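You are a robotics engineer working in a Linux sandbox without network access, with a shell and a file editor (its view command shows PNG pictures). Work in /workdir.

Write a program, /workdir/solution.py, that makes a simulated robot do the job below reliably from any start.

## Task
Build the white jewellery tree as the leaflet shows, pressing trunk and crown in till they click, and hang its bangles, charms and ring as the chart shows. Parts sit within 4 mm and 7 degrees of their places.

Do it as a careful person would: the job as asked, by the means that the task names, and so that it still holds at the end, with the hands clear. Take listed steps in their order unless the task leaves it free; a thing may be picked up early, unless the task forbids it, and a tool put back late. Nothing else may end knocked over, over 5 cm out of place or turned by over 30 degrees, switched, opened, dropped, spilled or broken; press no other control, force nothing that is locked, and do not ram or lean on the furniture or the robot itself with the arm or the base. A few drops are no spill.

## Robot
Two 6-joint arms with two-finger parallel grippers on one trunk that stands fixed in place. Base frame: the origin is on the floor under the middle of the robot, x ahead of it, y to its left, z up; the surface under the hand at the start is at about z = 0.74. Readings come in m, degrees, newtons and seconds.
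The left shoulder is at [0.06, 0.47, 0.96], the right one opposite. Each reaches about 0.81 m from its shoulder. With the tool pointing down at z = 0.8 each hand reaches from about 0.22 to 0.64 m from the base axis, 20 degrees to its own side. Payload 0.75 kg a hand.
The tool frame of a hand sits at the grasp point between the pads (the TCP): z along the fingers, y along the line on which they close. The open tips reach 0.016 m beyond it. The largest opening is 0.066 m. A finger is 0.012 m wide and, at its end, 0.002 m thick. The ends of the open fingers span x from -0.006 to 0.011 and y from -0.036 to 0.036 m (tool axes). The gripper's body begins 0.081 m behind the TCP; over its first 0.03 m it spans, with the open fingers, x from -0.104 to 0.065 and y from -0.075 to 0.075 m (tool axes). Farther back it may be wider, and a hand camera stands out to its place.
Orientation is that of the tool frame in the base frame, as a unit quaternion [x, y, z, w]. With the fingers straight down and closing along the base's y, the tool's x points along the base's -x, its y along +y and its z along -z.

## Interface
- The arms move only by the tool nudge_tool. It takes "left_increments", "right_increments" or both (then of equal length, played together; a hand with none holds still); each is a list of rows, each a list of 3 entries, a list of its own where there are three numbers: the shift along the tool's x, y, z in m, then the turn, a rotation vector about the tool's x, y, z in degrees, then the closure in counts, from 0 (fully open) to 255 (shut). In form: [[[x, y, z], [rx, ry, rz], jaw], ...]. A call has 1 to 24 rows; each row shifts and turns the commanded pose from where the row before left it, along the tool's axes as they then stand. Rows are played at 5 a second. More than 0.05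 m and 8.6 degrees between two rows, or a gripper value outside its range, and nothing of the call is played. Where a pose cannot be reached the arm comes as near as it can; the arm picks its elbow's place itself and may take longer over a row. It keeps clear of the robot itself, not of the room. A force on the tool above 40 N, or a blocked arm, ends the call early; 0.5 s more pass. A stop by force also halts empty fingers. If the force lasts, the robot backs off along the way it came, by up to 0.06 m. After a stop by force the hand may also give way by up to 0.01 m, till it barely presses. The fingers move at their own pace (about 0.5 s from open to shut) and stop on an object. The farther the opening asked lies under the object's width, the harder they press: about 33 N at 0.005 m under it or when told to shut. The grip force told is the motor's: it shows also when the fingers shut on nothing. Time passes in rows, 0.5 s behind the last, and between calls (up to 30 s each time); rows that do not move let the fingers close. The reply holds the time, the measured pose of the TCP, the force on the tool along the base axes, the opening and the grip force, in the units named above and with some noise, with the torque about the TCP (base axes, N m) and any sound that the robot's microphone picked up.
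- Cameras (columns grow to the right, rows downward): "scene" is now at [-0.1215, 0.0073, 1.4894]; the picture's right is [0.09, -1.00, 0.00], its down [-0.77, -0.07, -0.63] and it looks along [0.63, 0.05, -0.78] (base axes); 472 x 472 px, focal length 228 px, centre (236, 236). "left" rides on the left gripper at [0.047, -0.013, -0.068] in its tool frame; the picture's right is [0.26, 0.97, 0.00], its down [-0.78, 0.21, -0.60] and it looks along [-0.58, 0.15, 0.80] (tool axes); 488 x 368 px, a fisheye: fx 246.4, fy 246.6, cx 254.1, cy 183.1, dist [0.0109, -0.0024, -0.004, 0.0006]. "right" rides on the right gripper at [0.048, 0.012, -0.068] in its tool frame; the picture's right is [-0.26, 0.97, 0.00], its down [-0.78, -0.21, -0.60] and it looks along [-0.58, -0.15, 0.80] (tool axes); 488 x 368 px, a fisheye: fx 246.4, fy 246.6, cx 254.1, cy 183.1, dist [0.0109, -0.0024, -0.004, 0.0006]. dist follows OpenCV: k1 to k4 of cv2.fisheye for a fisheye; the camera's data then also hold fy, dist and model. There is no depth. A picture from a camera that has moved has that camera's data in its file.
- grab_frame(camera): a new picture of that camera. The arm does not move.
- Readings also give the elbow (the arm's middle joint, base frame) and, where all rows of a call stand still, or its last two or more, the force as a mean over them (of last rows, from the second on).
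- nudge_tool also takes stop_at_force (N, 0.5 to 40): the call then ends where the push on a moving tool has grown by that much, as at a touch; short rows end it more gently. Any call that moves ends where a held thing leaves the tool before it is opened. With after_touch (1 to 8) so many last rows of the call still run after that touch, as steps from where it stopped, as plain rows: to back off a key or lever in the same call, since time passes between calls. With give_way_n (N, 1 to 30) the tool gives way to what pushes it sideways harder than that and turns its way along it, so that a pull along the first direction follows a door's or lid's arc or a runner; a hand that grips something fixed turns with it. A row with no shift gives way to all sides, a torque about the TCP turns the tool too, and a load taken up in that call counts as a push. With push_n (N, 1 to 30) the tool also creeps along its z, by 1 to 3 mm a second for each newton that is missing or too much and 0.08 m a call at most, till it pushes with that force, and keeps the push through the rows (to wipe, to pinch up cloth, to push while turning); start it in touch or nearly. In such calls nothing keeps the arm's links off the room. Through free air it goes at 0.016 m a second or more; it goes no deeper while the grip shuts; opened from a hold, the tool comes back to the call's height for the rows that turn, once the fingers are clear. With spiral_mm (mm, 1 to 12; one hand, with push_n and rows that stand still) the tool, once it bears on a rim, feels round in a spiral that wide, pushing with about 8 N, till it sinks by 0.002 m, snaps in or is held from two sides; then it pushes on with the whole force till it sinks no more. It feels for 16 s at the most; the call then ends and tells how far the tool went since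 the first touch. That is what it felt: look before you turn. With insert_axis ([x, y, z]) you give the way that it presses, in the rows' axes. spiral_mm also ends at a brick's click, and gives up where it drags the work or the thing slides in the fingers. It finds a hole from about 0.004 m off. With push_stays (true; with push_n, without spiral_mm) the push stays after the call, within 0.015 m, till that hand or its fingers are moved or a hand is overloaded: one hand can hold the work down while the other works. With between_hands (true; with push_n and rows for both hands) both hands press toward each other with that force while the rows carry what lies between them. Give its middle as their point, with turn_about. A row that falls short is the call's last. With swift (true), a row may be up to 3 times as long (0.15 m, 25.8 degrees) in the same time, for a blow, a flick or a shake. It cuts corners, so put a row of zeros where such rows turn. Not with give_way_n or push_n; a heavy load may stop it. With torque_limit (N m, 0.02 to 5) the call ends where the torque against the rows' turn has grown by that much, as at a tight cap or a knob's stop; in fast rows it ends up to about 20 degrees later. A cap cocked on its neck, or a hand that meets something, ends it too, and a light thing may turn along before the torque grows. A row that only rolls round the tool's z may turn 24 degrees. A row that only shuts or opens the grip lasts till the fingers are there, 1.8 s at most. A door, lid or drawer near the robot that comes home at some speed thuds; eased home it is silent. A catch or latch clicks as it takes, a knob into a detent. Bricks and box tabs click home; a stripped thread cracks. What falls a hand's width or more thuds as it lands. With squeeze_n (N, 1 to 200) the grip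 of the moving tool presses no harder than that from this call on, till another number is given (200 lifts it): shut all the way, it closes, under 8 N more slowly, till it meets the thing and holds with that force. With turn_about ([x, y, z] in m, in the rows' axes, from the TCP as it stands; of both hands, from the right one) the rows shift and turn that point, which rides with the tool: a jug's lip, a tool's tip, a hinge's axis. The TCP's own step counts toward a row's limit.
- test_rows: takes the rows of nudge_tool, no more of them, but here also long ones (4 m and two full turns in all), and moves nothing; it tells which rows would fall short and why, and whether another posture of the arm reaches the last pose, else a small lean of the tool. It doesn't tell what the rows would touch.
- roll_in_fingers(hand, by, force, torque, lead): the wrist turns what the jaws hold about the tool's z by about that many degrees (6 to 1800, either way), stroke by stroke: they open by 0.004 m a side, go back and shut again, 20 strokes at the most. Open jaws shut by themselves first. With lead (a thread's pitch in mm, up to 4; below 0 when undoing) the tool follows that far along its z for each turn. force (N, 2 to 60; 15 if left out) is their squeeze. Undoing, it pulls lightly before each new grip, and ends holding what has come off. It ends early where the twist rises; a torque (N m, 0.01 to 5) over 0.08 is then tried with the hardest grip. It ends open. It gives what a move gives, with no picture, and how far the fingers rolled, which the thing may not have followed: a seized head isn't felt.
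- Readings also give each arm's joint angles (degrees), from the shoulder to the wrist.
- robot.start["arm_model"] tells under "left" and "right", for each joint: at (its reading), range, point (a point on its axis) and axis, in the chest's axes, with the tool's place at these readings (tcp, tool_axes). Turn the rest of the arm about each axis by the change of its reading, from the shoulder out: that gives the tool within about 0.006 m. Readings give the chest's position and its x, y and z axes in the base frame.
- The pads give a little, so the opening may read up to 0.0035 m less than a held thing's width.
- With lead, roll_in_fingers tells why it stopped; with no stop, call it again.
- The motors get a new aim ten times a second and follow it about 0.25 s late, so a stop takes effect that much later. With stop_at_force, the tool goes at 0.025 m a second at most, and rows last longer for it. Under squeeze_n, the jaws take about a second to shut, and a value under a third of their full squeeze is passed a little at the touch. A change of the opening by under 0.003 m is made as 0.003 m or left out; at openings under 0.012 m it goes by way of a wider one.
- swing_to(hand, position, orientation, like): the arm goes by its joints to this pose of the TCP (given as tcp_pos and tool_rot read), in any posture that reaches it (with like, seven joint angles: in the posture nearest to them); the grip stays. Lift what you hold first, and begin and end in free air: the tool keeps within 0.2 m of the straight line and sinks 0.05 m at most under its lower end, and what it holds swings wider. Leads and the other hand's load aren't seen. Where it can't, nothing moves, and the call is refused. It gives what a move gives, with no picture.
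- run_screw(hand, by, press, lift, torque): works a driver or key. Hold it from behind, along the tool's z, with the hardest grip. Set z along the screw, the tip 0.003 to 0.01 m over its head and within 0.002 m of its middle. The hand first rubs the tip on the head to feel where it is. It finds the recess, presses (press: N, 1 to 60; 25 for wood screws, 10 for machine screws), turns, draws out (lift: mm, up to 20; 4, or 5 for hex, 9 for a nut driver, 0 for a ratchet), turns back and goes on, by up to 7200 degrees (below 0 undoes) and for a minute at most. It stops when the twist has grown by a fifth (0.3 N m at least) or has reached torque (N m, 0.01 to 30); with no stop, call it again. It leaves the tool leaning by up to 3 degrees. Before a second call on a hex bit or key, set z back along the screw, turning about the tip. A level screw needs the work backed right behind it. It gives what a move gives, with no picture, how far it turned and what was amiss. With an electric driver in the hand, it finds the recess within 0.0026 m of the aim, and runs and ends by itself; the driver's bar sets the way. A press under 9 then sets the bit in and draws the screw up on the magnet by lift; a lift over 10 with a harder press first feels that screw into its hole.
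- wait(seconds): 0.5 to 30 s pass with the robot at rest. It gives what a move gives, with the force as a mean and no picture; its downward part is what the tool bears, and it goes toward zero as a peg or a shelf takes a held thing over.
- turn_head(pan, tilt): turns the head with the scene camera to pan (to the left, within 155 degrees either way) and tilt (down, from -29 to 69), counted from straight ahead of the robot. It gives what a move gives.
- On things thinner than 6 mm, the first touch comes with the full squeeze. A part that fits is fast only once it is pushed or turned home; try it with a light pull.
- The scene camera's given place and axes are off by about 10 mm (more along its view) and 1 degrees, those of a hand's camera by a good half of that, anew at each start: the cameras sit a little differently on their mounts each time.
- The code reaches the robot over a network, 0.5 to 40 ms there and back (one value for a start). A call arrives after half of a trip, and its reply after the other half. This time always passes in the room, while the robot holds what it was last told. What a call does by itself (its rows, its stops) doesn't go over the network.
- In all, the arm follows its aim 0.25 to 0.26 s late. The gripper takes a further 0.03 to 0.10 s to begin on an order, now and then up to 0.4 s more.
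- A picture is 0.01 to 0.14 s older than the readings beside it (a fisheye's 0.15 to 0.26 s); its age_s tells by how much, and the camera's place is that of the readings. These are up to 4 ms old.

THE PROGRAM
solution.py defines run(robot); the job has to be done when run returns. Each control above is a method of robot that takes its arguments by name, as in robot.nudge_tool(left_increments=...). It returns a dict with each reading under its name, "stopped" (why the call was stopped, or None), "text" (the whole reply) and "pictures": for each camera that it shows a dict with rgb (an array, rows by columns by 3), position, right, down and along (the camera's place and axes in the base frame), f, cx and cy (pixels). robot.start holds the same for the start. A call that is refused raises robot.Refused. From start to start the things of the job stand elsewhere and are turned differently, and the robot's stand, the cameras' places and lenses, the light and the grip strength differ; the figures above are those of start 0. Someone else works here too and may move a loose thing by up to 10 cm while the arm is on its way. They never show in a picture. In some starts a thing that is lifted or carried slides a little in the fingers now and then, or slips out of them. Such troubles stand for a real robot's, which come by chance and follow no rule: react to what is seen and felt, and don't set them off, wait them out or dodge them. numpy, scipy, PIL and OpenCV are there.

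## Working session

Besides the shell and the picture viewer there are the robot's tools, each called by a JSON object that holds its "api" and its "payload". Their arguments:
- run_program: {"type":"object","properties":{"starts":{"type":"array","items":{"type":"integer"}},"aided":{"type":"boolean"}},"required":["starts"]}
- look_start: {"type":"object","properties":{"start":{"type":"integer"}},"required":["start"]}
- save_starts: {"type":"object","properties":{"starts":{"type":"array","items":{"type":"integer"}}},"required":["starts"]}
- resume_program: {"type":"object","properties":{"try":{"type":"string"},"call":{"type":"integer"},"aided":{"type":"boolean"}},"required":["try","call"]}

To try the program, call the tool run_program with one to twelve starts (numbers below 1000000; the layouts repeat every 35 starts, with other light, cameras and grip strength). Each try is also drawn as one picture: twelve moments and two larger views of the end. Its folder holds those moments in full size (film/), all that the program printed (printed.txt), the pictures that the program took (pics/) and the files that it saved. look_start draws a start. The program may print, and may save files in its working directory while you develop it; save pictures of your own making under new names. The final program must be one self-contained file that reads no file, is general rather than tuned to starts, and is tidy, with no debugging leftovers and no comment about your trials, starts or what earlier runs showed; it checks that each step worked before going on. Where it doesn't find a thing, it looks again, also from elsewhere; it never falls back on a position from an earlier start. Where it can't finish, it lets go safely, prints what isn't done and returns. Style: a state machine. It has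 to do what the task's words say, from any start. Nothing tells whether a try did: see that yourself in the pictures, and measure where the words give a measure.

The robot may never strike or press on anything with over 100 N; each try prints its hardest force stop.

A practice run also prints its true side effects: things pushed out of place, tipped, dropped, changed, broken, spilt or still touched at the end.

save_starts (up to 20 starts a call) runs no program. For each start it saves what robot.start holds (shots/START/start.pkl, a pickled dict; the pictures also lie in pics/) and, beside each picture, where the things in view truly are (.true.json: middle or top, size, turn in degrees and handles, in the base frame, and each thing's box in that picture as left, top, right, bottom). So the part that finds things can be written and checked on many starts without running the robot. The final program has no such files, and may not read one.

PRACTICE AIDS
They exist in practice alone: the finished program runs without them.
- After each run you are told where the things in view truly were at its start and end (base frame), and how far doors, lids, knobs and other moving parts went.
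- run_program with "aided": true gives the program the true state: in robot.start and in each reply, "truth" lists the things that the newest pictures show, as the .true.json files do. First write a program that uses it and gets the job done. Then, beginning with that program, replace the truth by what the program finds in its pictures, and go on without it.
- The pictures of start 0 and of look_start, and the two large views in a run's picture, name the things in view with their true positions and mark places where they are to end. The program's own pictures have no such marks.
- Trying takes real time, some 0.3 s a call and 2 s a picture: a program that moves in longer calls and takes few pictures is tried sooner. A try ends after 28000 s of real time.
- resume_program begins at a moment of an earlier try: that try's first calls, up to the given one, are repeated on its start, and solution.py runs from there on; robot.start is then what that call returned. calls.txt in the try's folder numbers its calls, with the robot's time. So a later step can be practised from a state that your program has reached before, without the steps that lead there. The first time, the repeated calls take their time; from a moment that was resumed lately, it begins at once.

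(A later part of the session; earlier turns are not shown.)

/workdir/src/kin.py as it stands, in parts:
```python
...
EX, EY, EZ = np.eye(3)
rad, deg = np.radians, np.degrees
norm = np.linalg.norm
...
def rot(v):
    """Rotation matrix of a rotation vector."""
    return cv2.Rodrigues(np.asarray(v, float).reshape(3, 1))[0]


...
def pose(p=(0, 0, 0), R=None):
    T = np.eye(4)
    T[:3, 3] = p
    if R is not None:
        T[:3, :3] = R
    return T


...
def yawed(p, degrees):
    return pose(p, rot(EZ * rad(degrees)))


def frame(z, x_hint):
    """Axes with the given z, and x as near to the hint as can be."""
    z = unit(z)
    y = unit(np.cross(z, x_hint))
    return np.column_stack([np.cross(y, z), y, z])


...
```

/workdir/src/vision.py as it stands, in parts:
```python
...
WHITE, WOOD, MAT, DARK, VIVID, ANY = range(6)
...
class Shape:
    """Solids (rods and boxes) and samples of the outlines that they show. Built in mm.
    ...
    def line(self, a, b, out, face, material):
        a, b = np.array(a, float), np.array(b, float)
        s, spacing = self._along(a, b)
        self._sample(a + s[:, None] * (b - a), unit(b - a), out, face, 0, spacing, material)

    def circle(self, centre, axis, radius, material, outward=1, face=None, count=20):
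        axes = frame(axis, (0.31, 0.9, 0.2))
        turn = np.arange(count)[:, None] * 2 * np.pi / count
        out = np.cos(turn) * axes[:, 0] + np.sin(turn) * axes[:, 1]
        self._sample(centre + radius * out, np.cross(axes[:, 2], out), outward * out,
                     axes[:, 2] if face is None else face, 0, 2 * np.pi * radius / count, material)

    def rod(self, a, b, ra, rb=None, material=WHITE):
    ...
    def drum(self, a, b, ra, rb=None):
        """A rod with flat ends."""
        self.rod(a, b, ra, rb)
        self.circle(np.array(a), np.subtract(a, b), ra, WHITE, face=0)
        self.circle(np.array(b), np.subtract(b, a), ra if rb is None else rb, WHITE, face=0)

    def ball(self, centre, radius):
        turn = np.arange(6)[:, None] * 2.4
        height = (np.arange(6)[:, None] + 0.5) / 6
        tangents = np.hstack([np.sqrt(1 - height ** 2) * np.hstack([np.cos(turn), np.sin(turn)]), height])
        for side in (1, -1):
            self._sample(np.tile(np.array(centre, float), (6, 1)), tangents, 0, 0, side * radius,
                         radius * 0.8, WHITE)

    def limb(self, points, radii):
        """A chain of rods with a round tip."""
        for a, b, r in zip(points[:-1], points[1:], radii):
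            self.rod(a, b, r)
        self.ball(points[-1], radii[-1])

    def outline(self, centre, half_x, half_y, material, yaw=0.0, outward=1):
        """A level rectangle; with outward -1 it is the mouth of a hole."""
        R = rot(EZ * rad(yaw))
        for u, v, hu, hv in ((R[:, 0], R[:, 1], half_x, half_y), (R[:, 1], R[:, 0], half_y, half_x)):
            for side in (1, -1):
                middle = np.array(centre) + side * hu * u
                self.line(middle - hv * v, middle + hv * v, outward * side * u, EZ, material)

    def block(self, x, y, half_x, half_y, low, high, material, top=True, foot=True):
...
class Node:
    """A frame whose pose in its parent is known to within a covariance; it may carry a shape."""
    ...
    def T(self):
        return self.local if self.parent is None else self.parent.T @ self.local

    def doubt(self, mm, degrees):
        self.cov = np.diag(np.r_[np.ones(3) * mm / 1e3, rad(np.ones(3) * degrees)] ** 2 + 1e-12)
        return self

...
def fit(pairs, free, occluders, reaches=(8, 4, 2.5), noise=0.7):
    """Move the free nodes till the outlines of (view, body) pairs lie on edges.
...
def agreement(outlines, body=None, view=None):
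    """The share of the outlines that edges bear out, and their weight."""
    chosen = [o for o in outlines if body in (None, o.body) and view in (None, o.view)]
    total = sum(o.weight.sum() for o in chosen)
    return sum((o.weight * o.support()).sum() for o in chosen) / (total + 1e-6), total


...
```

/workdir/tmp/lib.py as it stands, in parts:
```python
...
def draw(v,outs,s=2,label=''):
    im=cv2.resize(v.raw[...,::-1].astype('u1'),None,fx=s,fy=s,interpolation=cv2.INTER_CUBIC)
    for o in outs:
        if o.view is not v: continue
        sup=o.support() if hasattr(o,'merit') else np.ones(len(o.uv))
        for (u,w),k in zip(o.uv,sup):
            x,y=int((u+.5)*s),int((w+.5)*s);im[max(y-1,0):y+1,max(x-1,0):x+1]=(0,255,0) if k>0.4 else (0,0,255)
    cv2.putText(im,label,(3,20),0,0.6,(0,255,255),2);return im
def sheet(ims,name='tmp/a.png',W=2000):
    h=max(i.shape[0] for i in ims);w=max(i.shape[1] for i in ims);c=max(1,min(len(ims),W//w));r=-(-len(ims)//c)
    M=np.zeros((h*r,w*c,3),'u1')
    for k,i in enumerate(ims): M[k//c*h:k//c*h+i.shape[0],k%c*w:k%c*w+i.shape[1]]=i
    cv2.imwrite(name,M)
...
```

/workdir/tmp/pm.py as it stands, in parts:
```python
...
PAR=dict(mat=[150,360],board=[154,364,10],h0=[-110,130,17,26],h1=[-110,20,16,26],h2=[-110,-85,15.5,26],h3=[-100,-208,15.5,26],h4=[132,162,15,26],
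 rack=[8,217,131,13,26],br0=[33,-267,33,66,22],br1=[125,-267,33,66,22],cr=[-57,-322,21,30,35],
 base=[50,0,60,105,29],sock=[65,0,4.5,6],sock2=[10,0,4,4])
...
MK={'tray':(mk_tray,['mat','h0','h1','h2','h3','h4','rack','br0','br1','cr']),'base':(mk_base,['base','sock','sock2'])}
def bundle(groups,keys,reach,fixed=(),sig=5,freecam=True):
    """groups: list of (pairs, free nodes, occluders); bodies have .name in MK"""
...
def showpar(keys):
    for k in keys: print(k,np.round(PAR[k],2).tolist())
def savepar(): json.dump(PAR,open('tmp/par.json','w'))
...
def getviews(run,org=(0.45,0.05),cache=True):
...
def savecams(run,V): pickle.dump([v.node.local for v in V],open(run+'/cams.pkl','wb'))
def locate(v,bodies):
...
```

View /workdir/tmp/b.png

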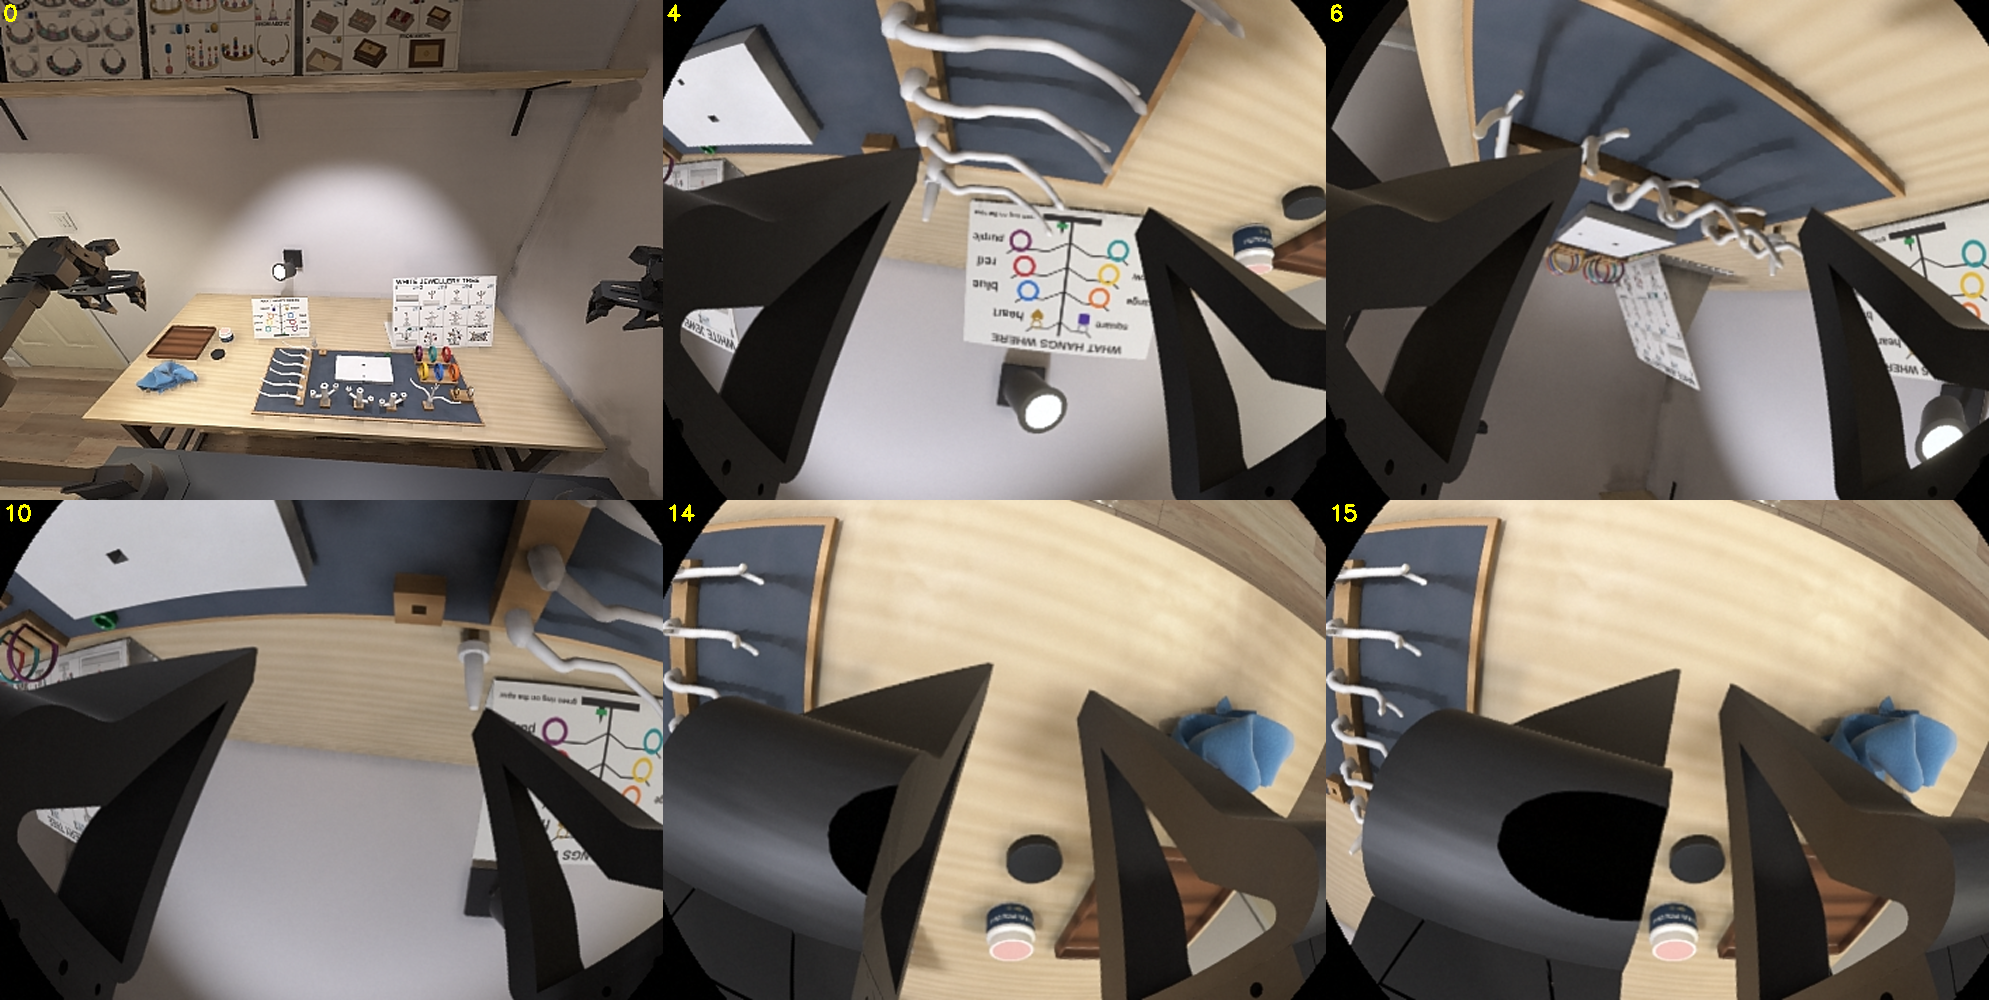

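View /workdir/tmp/a.png

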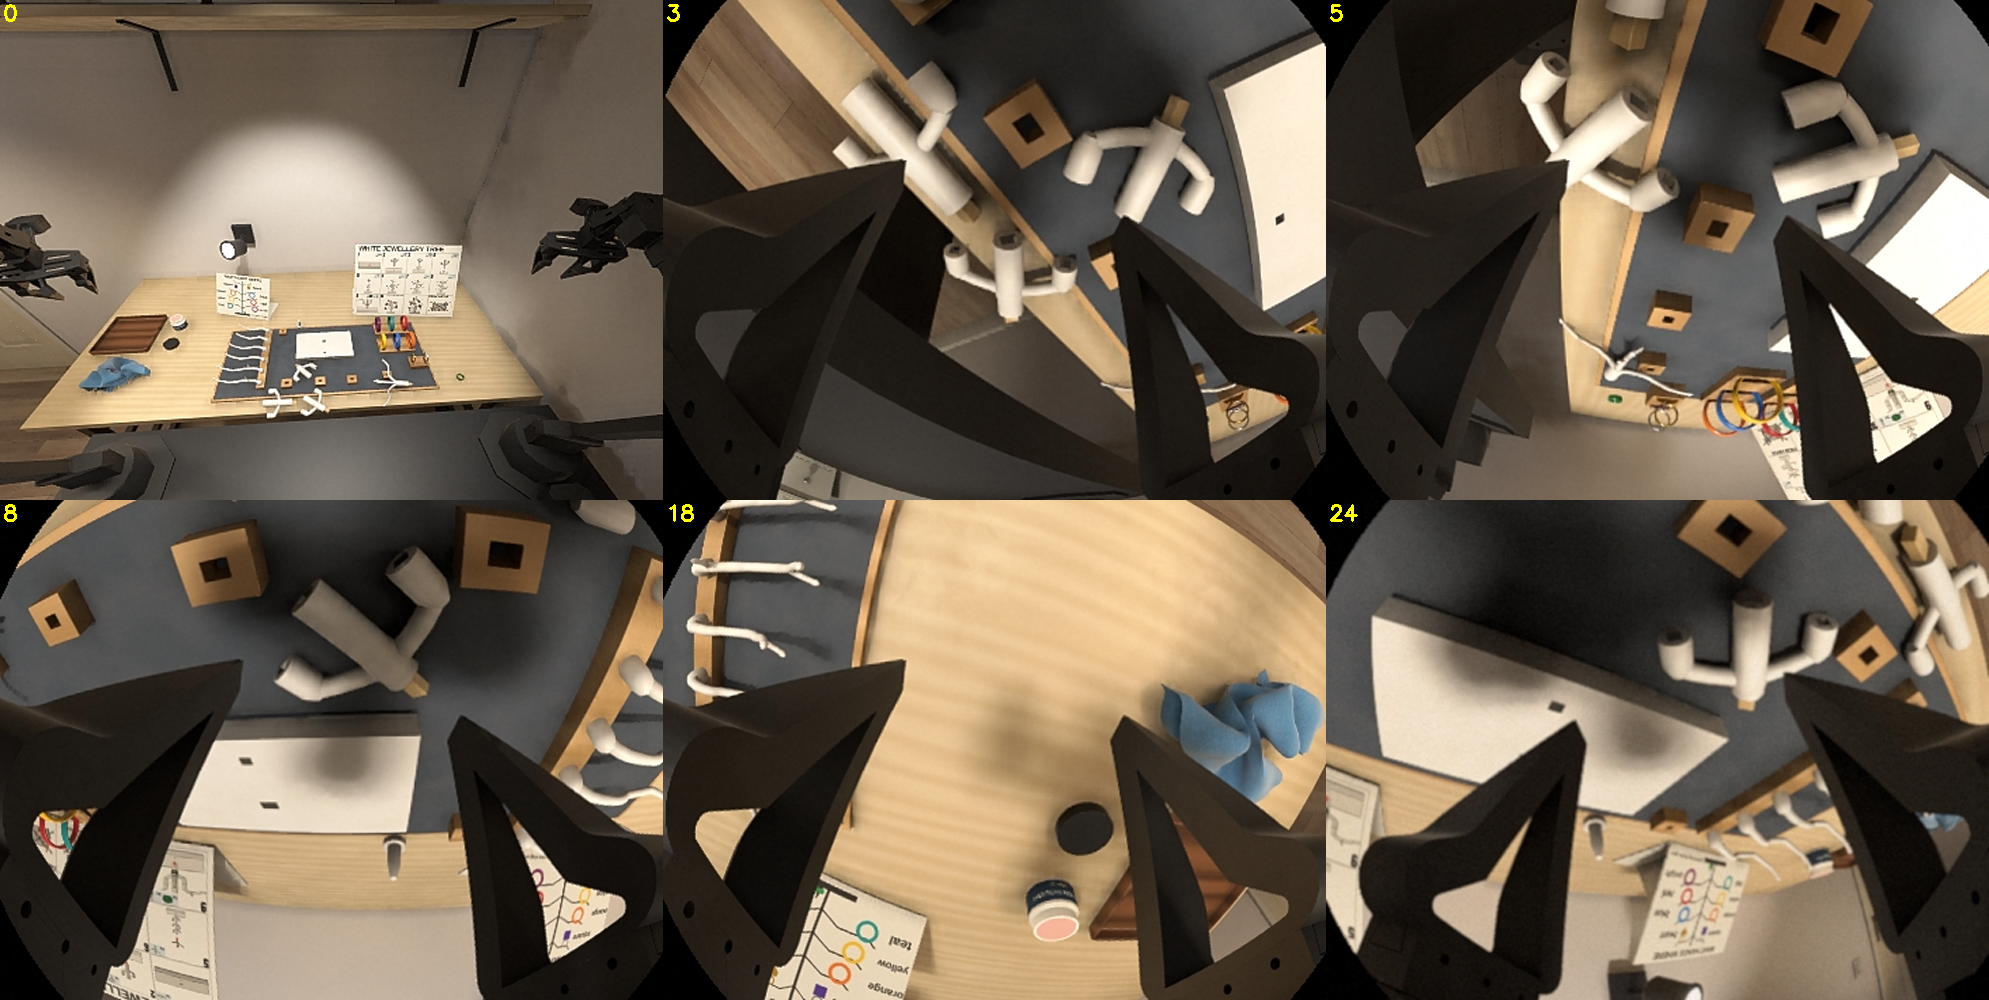

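```bash
cd /workdir; python3 - <<'E'
s=open('src/vision.py').read()
s=s.replace('''    def limb(self, points, radii):
        """A chain of rods with a round tip."""
        for a, b, r in zip(points[:-1], points[1:], radii):
            self.rod(a, b, r)
        self.ball(points[-1], radii[-1])
''','''    def limb(self, points, first, last):
        """A chain of rods that tapers from the first radius to a round tip."""
        radii = np.linspace(first, last, len(points))
        for k in range(len(points) - 1):
            self.rod(points[k], points[k + 1], radii[k], radii[k + 1])
        self.ball(points[-1], last)

    def peg(self, half_x, half_y, length):
        """A square wooden peg under the origin."""
        self.block(0, 0, half_x, half_y, -length, 0, ANY, top=False)
        for u, v, hu, hv in ((EX, EY, half_x, half_y), (EY, EX, half_y, half_x)):
            for side in (1, -1):
                middle = side * hu * u - length * EZ
                self.line(middle - hv * v, middle + hv * v, side * u, -EZ, ANY)
''')
open('src/vision.py','w').write(s)
E
cat >> tmp/pm.py <<'E'
def _b(pts): return [c for y,z in pts for c in (y,z+0.07*y)]
for k,v in dict(t0=[91,11.5,24,4.3,6,4.5,6],t1=[76,10.6,-26,4.1,5.6,4.2,5.3],t2=[61,9.8,22,3.8,4.9,3.9,4.8],
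  cup=[38,15,9,18,6.5,24,4,4],arm=[55,22,50,39,5.7,5.5],tp=[14,14,14,14],ct=[0,0,0],tt=[0,0,0],
  knob=[7.4,6.5,14,17,6],bpeg=[3.5,3.5,12],
  b0=_b([(14,25),(30,28.5),(50,27.5),(70,23.5),(90,23),(105,27),(118,38),(131,53)]),b0r=[5,3],b0t=[0,104,34,8,135,40,2.6,2.2],b0u=[0,33,31,-5,34,55,2.6,2.2],
  b1=_b([(13,24),(27,28),(42,28),(60,23.5),(76,23.5),(90,29),(102,39),(113,54)]),b1r=[5,3],b1t=[0,88,34,9,117,40,2.6,2.2],
  b2=_b([(12,23),(24,28.5),(35,27),(48,25),(62,25),(74,31),(86,41),(97,55)]),b2r=[5,3],
  cs=[9,8,32,5,55,3.3,85,3,112],ca=[-31.5,36,14,55,29,65,45,63.5,58,64.5,68,73,76.5,82,4,3],ctw=[78,-5.5,12,101,6.5,-12,101,2.3,2.1],cpeg=[3.5,4.4],
  sp=[12,5,6.5,3,46],speg=[3.3,3.3,12],hs=[4.8,6.4,4.5,6,4.2,5.3,3.9,4.8,3.7,3.7],bx=[-114,46.8,215.3]).items(): PAR.setdefault(k,v)
def mk_trunk(p,i):
    L,R,ang,px,py,sx,sy=p[f't{i}'];cr,ct,r,cl,r2,cl2,hx,hy=p['cup'];ct+=p['ct'][i];a=p['arm'];s=Shape()
    s.drum((0,0,0),(0,0,L),R,R+p['tt'][i]);s.outline((0,0,L),sx,sy,WHITE,outward=-1);s.peg(px,py,p['tp'][i])
    for k in(1,-1):
        u=k*rot(EZ*rad(ang))[:,1];P=lambda r,z:u*r+EZ*(L-z);d=p['ct'][i]
        s.rod(P(cr,ct),P(cr,ct+cl),r);s.rod(P(cr,ct+cl),P(cr,ct+cl2),r,r2);s.circle(P(cr,ct),EZ,r,WHITE);s.outline(P(cr,ct),hx,hy,WHITE,ang,-1)
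        s.rod(P(0,a[0]+d),P(a[1],a[2]+d),a[4]);s.rod(P(a[1],a[2]+d),P(cr,a[3]+d),a[5])
    return s
def mk_bough(p,i):
    s=Shape();k=p['knob'];s.rod((0,0,0),(0,0,k[2]),k[0],k[1]);s.circle(np.zeros(3),-EZ,k[0],WHITE,face=0);s.ball((0,0,k[3]),k[4]);s.peg(*p['bpeg'])
    s.limb([(0,0,k[3])]+[(0,y,z) for y,z in np.reshape(p[f'b{i}'],(-1,2))],*p[f'b{i}r'])
    for t in 'tu':
        if f'b{i}{t}' in p: a=p[f'b{i}{t}'];s.limb([a[:3],a[3:6]],a[6],a[7])
    return s
def mk_crown(p):
    s=Shape();c=p['cs'];s.drum((0,0,0),(0,0,c[2]),c[0],c[1]);s.rod((0,0,c[2]),(0,0,c[6]),c[3],c[5]);s.limb([(0,0,c[6]),(0,0,c[8])],c[5],c[7]);s.peg(*p['cpeg'],p['tp'][3])
    a=p['ca'];w=p['ctw']
    for k in(1,-1):
        u=k*rot(EZ*rad(a[0]))[:,1];s.limb([(0,0,a[1])]+[u*r+EZ*z for r,z in np.reshape(a[2:14],(-1,2))],a[14],a[15])
        s.limb([(0,0,w[0]),w[1:4] if k>0 else w[4:7]],w[7],w[8])
    return s
def mk_spur(p):
    s=Shape();c=p['sp'];s.drum((0,0,0),(0,0,c[1]),c[0]);s.limb([(0,0,c[1]),(0,0,c[4])],c[2],c[3]);s.peg(*p['speg']);return s
_mt=mk_tray
def mk_tray(p):
    s=Shape(5);s.block(0,0,*p['board'][:2],0,p['board'][2],None);s.outline((0,0,11),*p['mat'],WOOD,outward=-1)
    for k in range(5):
        x,y,h,t=p[f'h{k}']; s.block(x,y,h,h,11,t,WOOD);s.outline((x,y,t),*p['hs'][2*k:2*k+2],WOOD,outward=-1)
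    for k in('rack','br0','br1','cr'): s.block(*p[k][:4],11,p[k][4],WOOD)
    return s
MK['tray']=(mk_tray,MK['tray'][1]+['hs'])
for i in range(3):
    MK[f't{i}']=(lambda p,i=i:mk_trunk(p,i),[f't{i}','cup','arm','tp','ct','tt'])
    MK[f'b{i}']=(lambda p,i=i:mk_bough(p,i),[k for k in(f'b{i}',f'b{i}r',f'b{i}t',f'b{i}u','knob','bpeg') if k in PAR])
MK['crown']=(mk_crown,['cs','ca','ctw','cpeg','tp']);MK['spur']=(mk_spur,['sp','speg'])
def scene(org):
    tray=Node(pose([org[0],org[1],.74]),mk_tray(PAR),name='tray');N=lambda n,T:Node(T,MK[n][0](PAR),tray,n)
    B=[tray,N('base',np.eye(4))]
    for i,n in enumerate(('t0','t1','t2','crown')): B.append(N(n,pose(np.r_[PAR[f'h{i}'][:2],26.2]/1e3)).doubt(.2,.4))
    for i in range(6): B.append(N(f'b{i//2}',pose(np.array([-114+46.8*i,215.3+.4,26.2+.5])/1e3,rot(-EX*rad(4)))).doubt(.4,.3))
    return B
E
cat > tmp/t.py <<'E'
exec(open('tmp/lib.py').read());exec(open('tmp/pm.py').read())
SC={}
for run,org,sp in(('runs/005_start6',(.455,.05),((.405,.214,.763),129)),('runs/007_start13',(.505,-.05),((.683,.151,.752),174)),('runs/007_start9',(.455,0),None)):
    V=getviews(run,org);B=scene(org);new=not os.path.exists(run+'/cams.pkl')
    VV=[v for v in (V[:-7] if '6' in run else V[:-3]) if v.info['rep'][v.hand+'_opening']>0.064]
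    if new: print([round(locate(v,B[:2]),2) for v in VV]);savecams(run,V)
    for v in V:
        if v not in VV: v.rgb=v.materials=None
        v._oriented={}
    VV=[v for v in VV if agreement(fit([(v,b) for b in B[:2]],[v.node.doubt(5,2)],B[:2],(3,))[0])[0]>0.42]
    if sp: B.append(Node(yawed(*sp),mk_spur(PAR),None,'spur').doubt([1,1,.01],[.01,.01,1]))
    else:
        for b,(c,az,L,ang) in zip(B[2:6],[((.277,.148,.752),-91,38,24),((.262,.035,.752),58,31,-26),((.387,.077,.76),-138,23,22),((.318,-.215,.764),85,51,-31.5)]):
            best=None
            for a in (az,az+180):
              for ro in(-10,0,10):
                z=np.array([np.cos(rad(a)),np.sin(rad(a)),0]);b.parent=None;b.local=pose(c-z*L/1e3,frame(z,EZ)@rot(EZ*rad(ro-ang)));b.doubt(10,15)
                o,_=fit([(v,b) for v in VV],[b],B[:2]+[b],(12,8,5,3));g=agreement(o)[0]
                if best is None or g>best[0]: best=(g,b.local.copy())
            b.local=best[1];print(b.name,best[0],b.T[:3,2])
    SC[run]=(VV,B)
keys=sorted({k for n in MK if n not in('tray','base') for k in MK[n][1]})+['hs']
for r in (6,5,4,4,3,3,2.5,2.5,2,2):
    G=[]
    for VV,B in SC.values():
        G+=[([(v,b) for b in B if b.name in('tray','base') or norm(b.T[:3,3]-v.node.T[:3,3])<0.26],[v.node],B) for v in VV]
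    bundle(G,keys,r,fixed=[('ct',0),('bpeg',0),('bpeg',1),('bpeg',2),('cs',4),('cs',6),('speg',2)],sig=1)
    for VV,B in SC.values():
        for b in B[2:]:
            if b.parent is None: fit([(v,b) for v in VV],[b],B,(r,))
showpar(keys);savepar()
pickle.dump({r:[b.T for b in B] for r,(VV,B) in SC.items()},open('tmp/bodies.pkl','wb'))
ims=[]
for run,ids in(('runs/007_start13',(0,3,6,9,14)),('runs/007_start9',(4,7,13))):
    VV,B=SC[run]
    for i in ids:
        v=VV[i];o,_=fit([(v,b) for b in B],[v.node],B,(2.5,));ims.append(draw(v,o,2,str(i))[:480])
sheet(ims)
E
time python3 tmp/t.py
```

```text
[np.float64(0.52), np.float64(0.64), np.float64(0.72), np.float64(0.78), np.float64(0.8), np.float64(0.69), np.float64(0.54), np.float64(0.53), np.float64(0.73), np.float64(0.85), np.float64(0.84), np.float64(0.84), np.float64(0.58), np.float64(0.63), np.float64(0.61), np.float64(0.6), np.float64(0.65), np.float64(0.67), np.float64(0.79), np.float64(0.83), np.float64(0.76), np.float64(0.76)]
[np.float64(0.75), np.float64(0.73), np.float64(0.79), np.float64(0.72), np.float64(0.66), np.float64(0.79), np.float64(0.78), np.float64(0.74), np.float64(0.83), np.float64(0.87), np.float64(0.84), np.float64(0.72), np.float64(0.69), np.float64(0.71), np.float64(0.66), np.float64(0.62), np.float64(0.74), np.float64(0.73), np.float64(0.8), np.float64(0.79), np.float64(0.88), np.float64(0.8), np.float64(0.79)]
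t0 0.41634614027433586 [-0.007  1.     0.013]
t1 0.4025537057464765 [0.558 0.827 0.072]
t2 0.43246169722141325 [-0.736 -0.677  0.002]
crown 0.5584325747733965 [0.111 0.99  0.082]
reach 6 [0.694 0.755] 5.722545999215308
reach 5 [0.747 0.545] 2.8192392252325353
reach 4 [0.759 0.474] 2.735764953468286
reach 4 [0.76  0.472] 2.56323421840325
reach 3 [0.761 0.427] 1.8790342358007228
reach 3 [0.762 0.425] 1.1088808422426006
reach 2.5 [0.763 0.399] 0.4887413363891302
reach 2.5 [0.763 0.398] 0.39439110886382506
reach 2 [0.763 0.368] 0.3164926064203675
reach 2 [0.763 0.367] 0.26809675041658265
arm [52.06, 25.04, 43.6, 37.28, 4.97, 4.99]
b0 [10.09, 23.41, 29.04, 29.47, 55.46, 31.41, 65.57, 28.35, 93.24, 28.78, 103.79, 35.95, 118.3, 46.18, 128.29, 58.11]
b0r [4.04, 1.87]
b0t [0.93, 103.41, 35.79, 8.14, 132.8, 40.16, 1.38, 1.73]
b0u [-1.66, 28.56, 31.06, -4.66, 32.52, 52.51, 1.77, 1.91]
b1 [9.56, 23.85, 27.04, 30.35, 38.06, 31.47, 46.91, 28.32, 74.9, 28.76, 89.55, 38.64, 101.11, 45.75, 110.41, 60.37]
b1r [3.92, 2.26]
b1t [1.75, 87.09, 35.51, 7.94, 113.71, 41.36, 1.27, 1.81]
b2 [12.83, 24.49, 20.35, 30.79, 31.13, 27.3, 49.1, 27.87, 59.28, 28.53, 73.5, 38.19, 84.64, 45.82, 94.32, 60.19]
b2r [4.19, 2.01]
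bpeg [3.5, 3.5, 12.0]
ca [-31.98, 30.52, 12.37, 52.82, 28.68, 65.36, 41.9, 63.0, 57.59, 63.69, 71.07, 74.56, 76.66, 82.15, 3.29, 1.79]
cpeg [2.39, 4.19]
cs [8.35, 8.51, 32.31, 4.32, 55.0, 2.74, 85.0, 2.34, 109.75]
ct [0.0, 0.01, 0.04]
ctw [71.29, -6.18, 11.79, 98.83, 6.29, -11.82, 99.46, 1.22, 1.85]
cup [38.02, 15.98, 8.14, 18.0, 5.25, 24.0, 3.5, 3.5]
knob [7.58, 7.29, 14.0, 13.05, 6.88]
sp [11.28, 9.98, 8.11, 3.05, 47.8]
speg [2.53, 4.06, 12.0]
t0 [90.5, 11.01, 23.9, 4.11, 6.14, 4.12, 5.63]
t1 [75.55, 10.26, -25.99, 3.42, 5.45, 3.59, 4.91]
t2 [60.58, 9.51, 22.02, 2.86, 5.07, 3.06, 4.26]
tp [14.49, 14.47, 14.39, 13.7]
tt [-0.32, -0.4, -0.45]
hs [5.16, 6.75, 4.48, 5.95, 3.96, 5.08, 3.33, 4.61, 3.83, 3.92]
real	0m41.543s
user	1m2.260s
sys	0m1.159s
```

View /workdir/tmp/a.png

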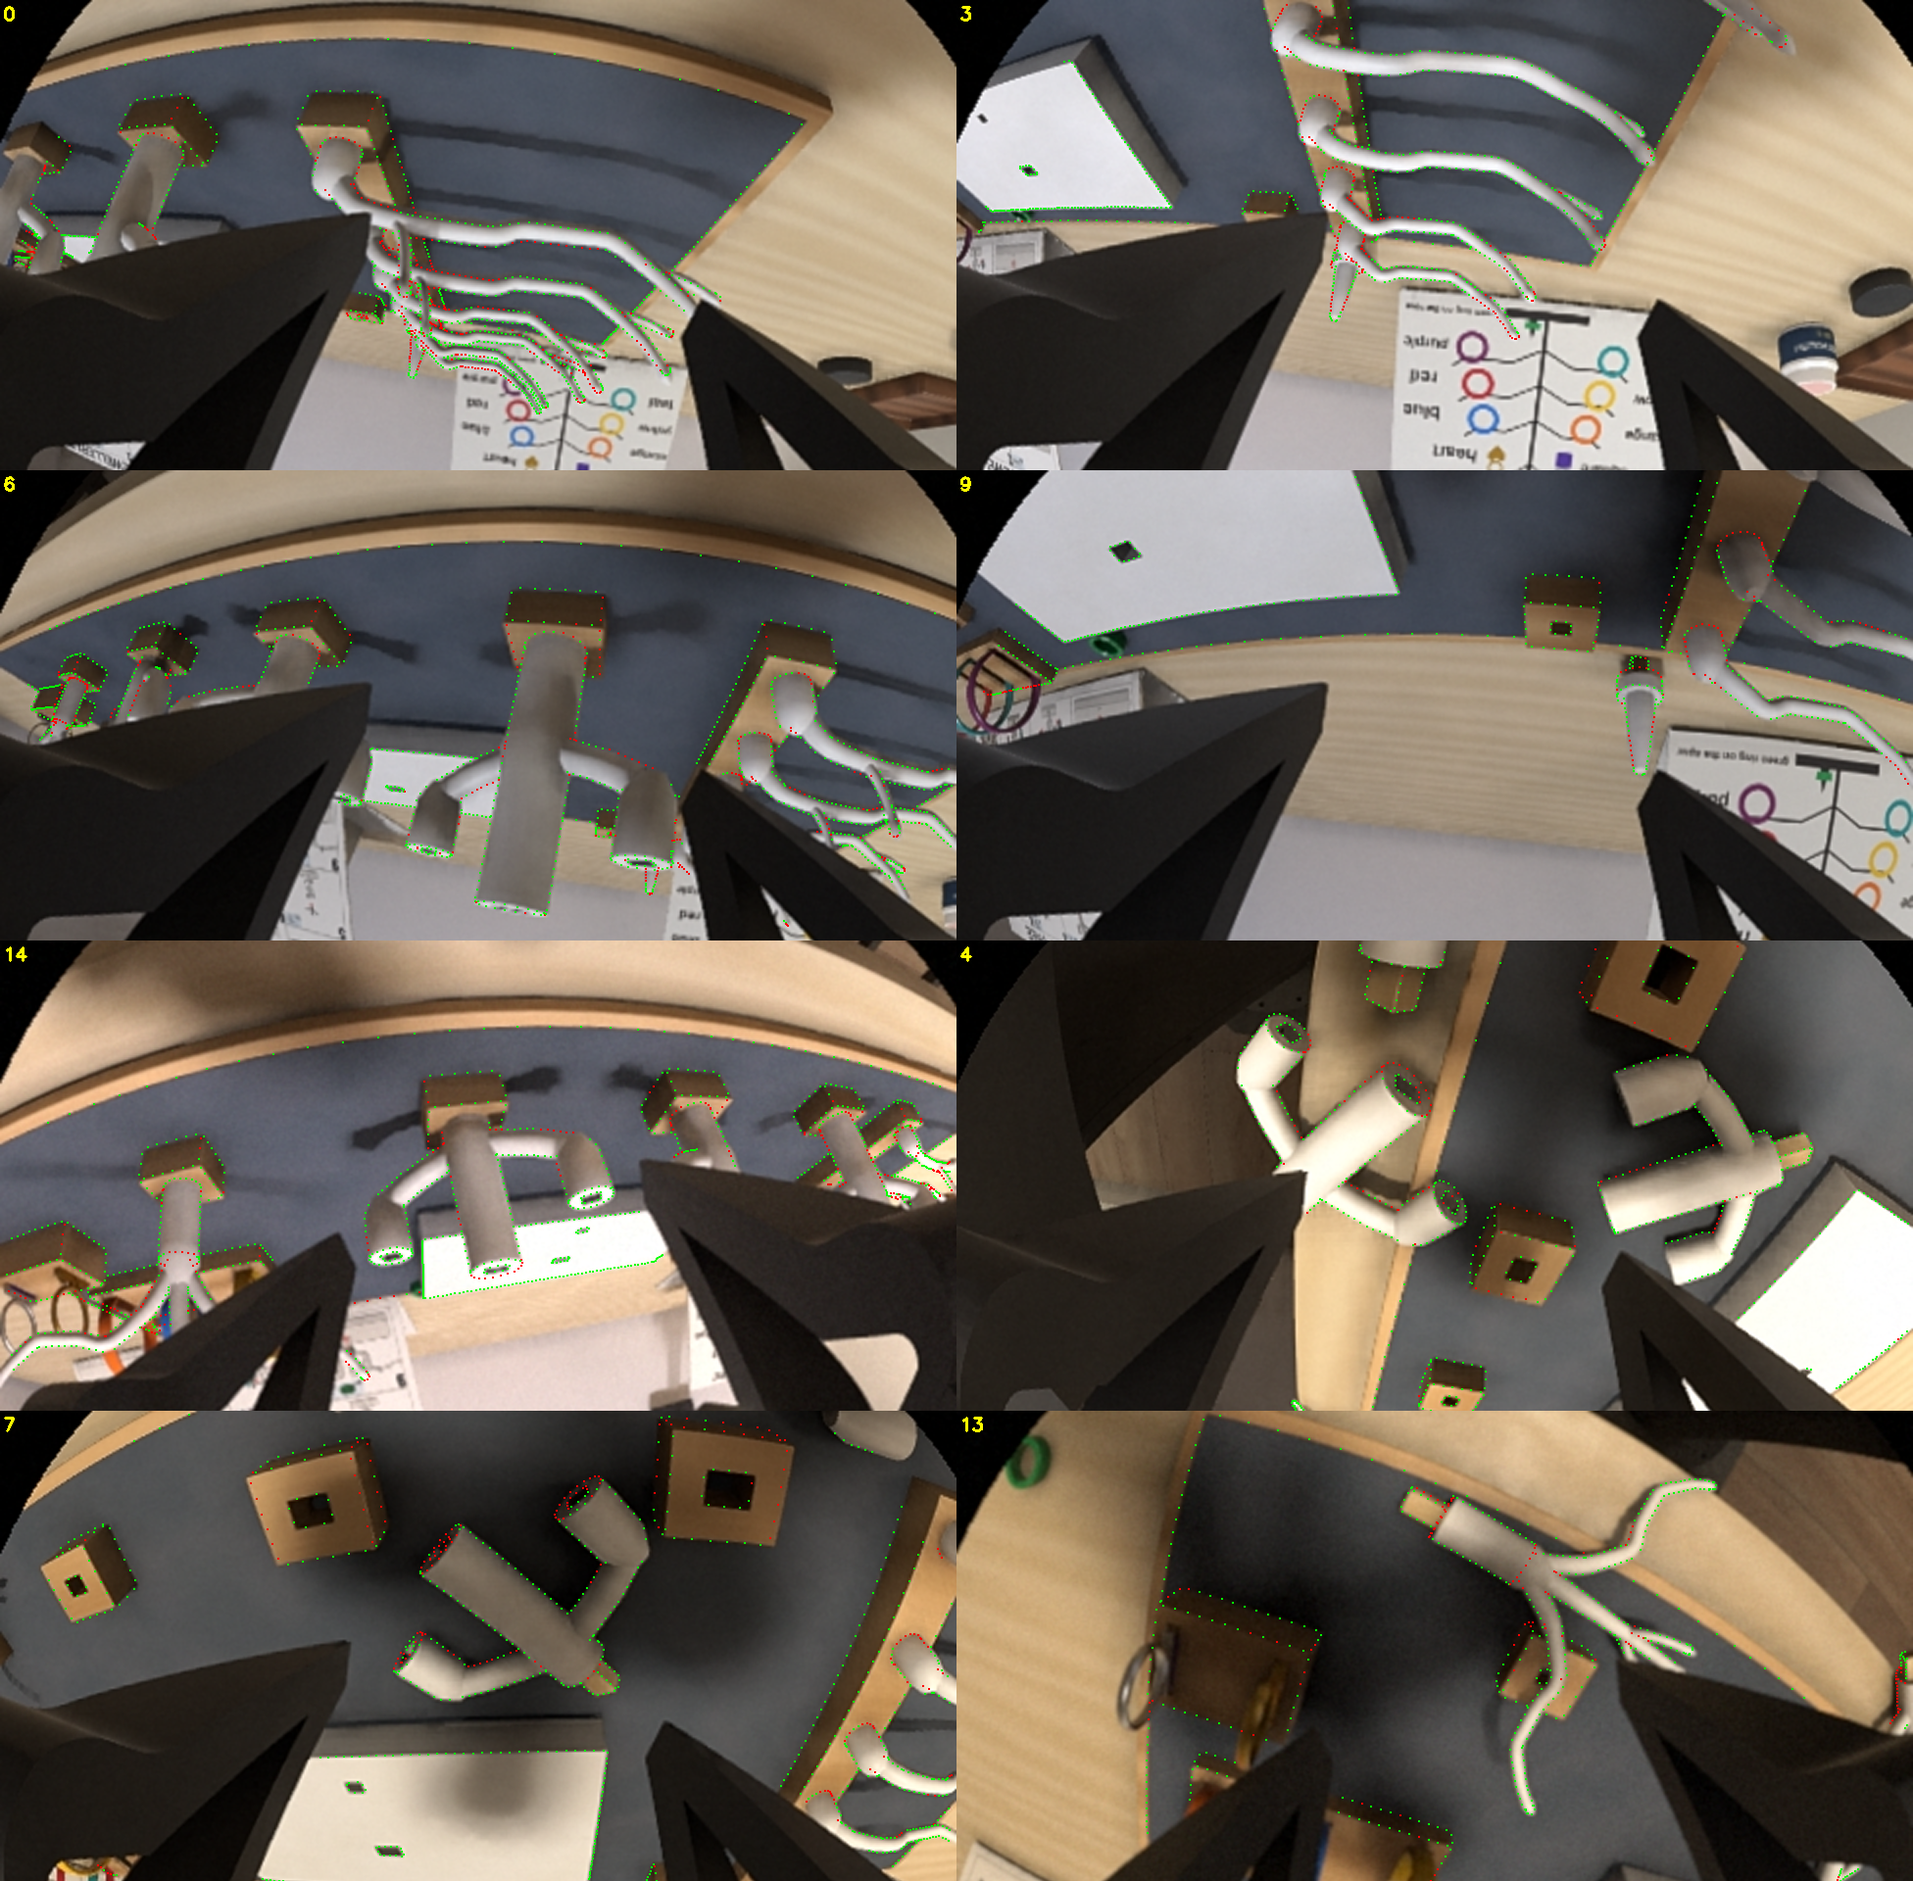

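```bash
cd /workdir; ls; ls src exp tmp | head -100; wc -l src/*.py
```

```text
exp
mk.sh
pics
runs
shots
solution.py
src
start0
tmp
exp:
basic.py
e1.py
e2.py
e3.py
e4.py

src:
kin.py
vision.py

tmp:
a.png
b.png
bodies.pkl
k.py
kd.pkl
lib.py
o0.png
o1.png
o2.png
o3.png
ortho.py
par.json
pm.py
sheet.py
t.py
undist.py
up.py
  153 src/kin.py
  413 src/vision.py
  566 total
```

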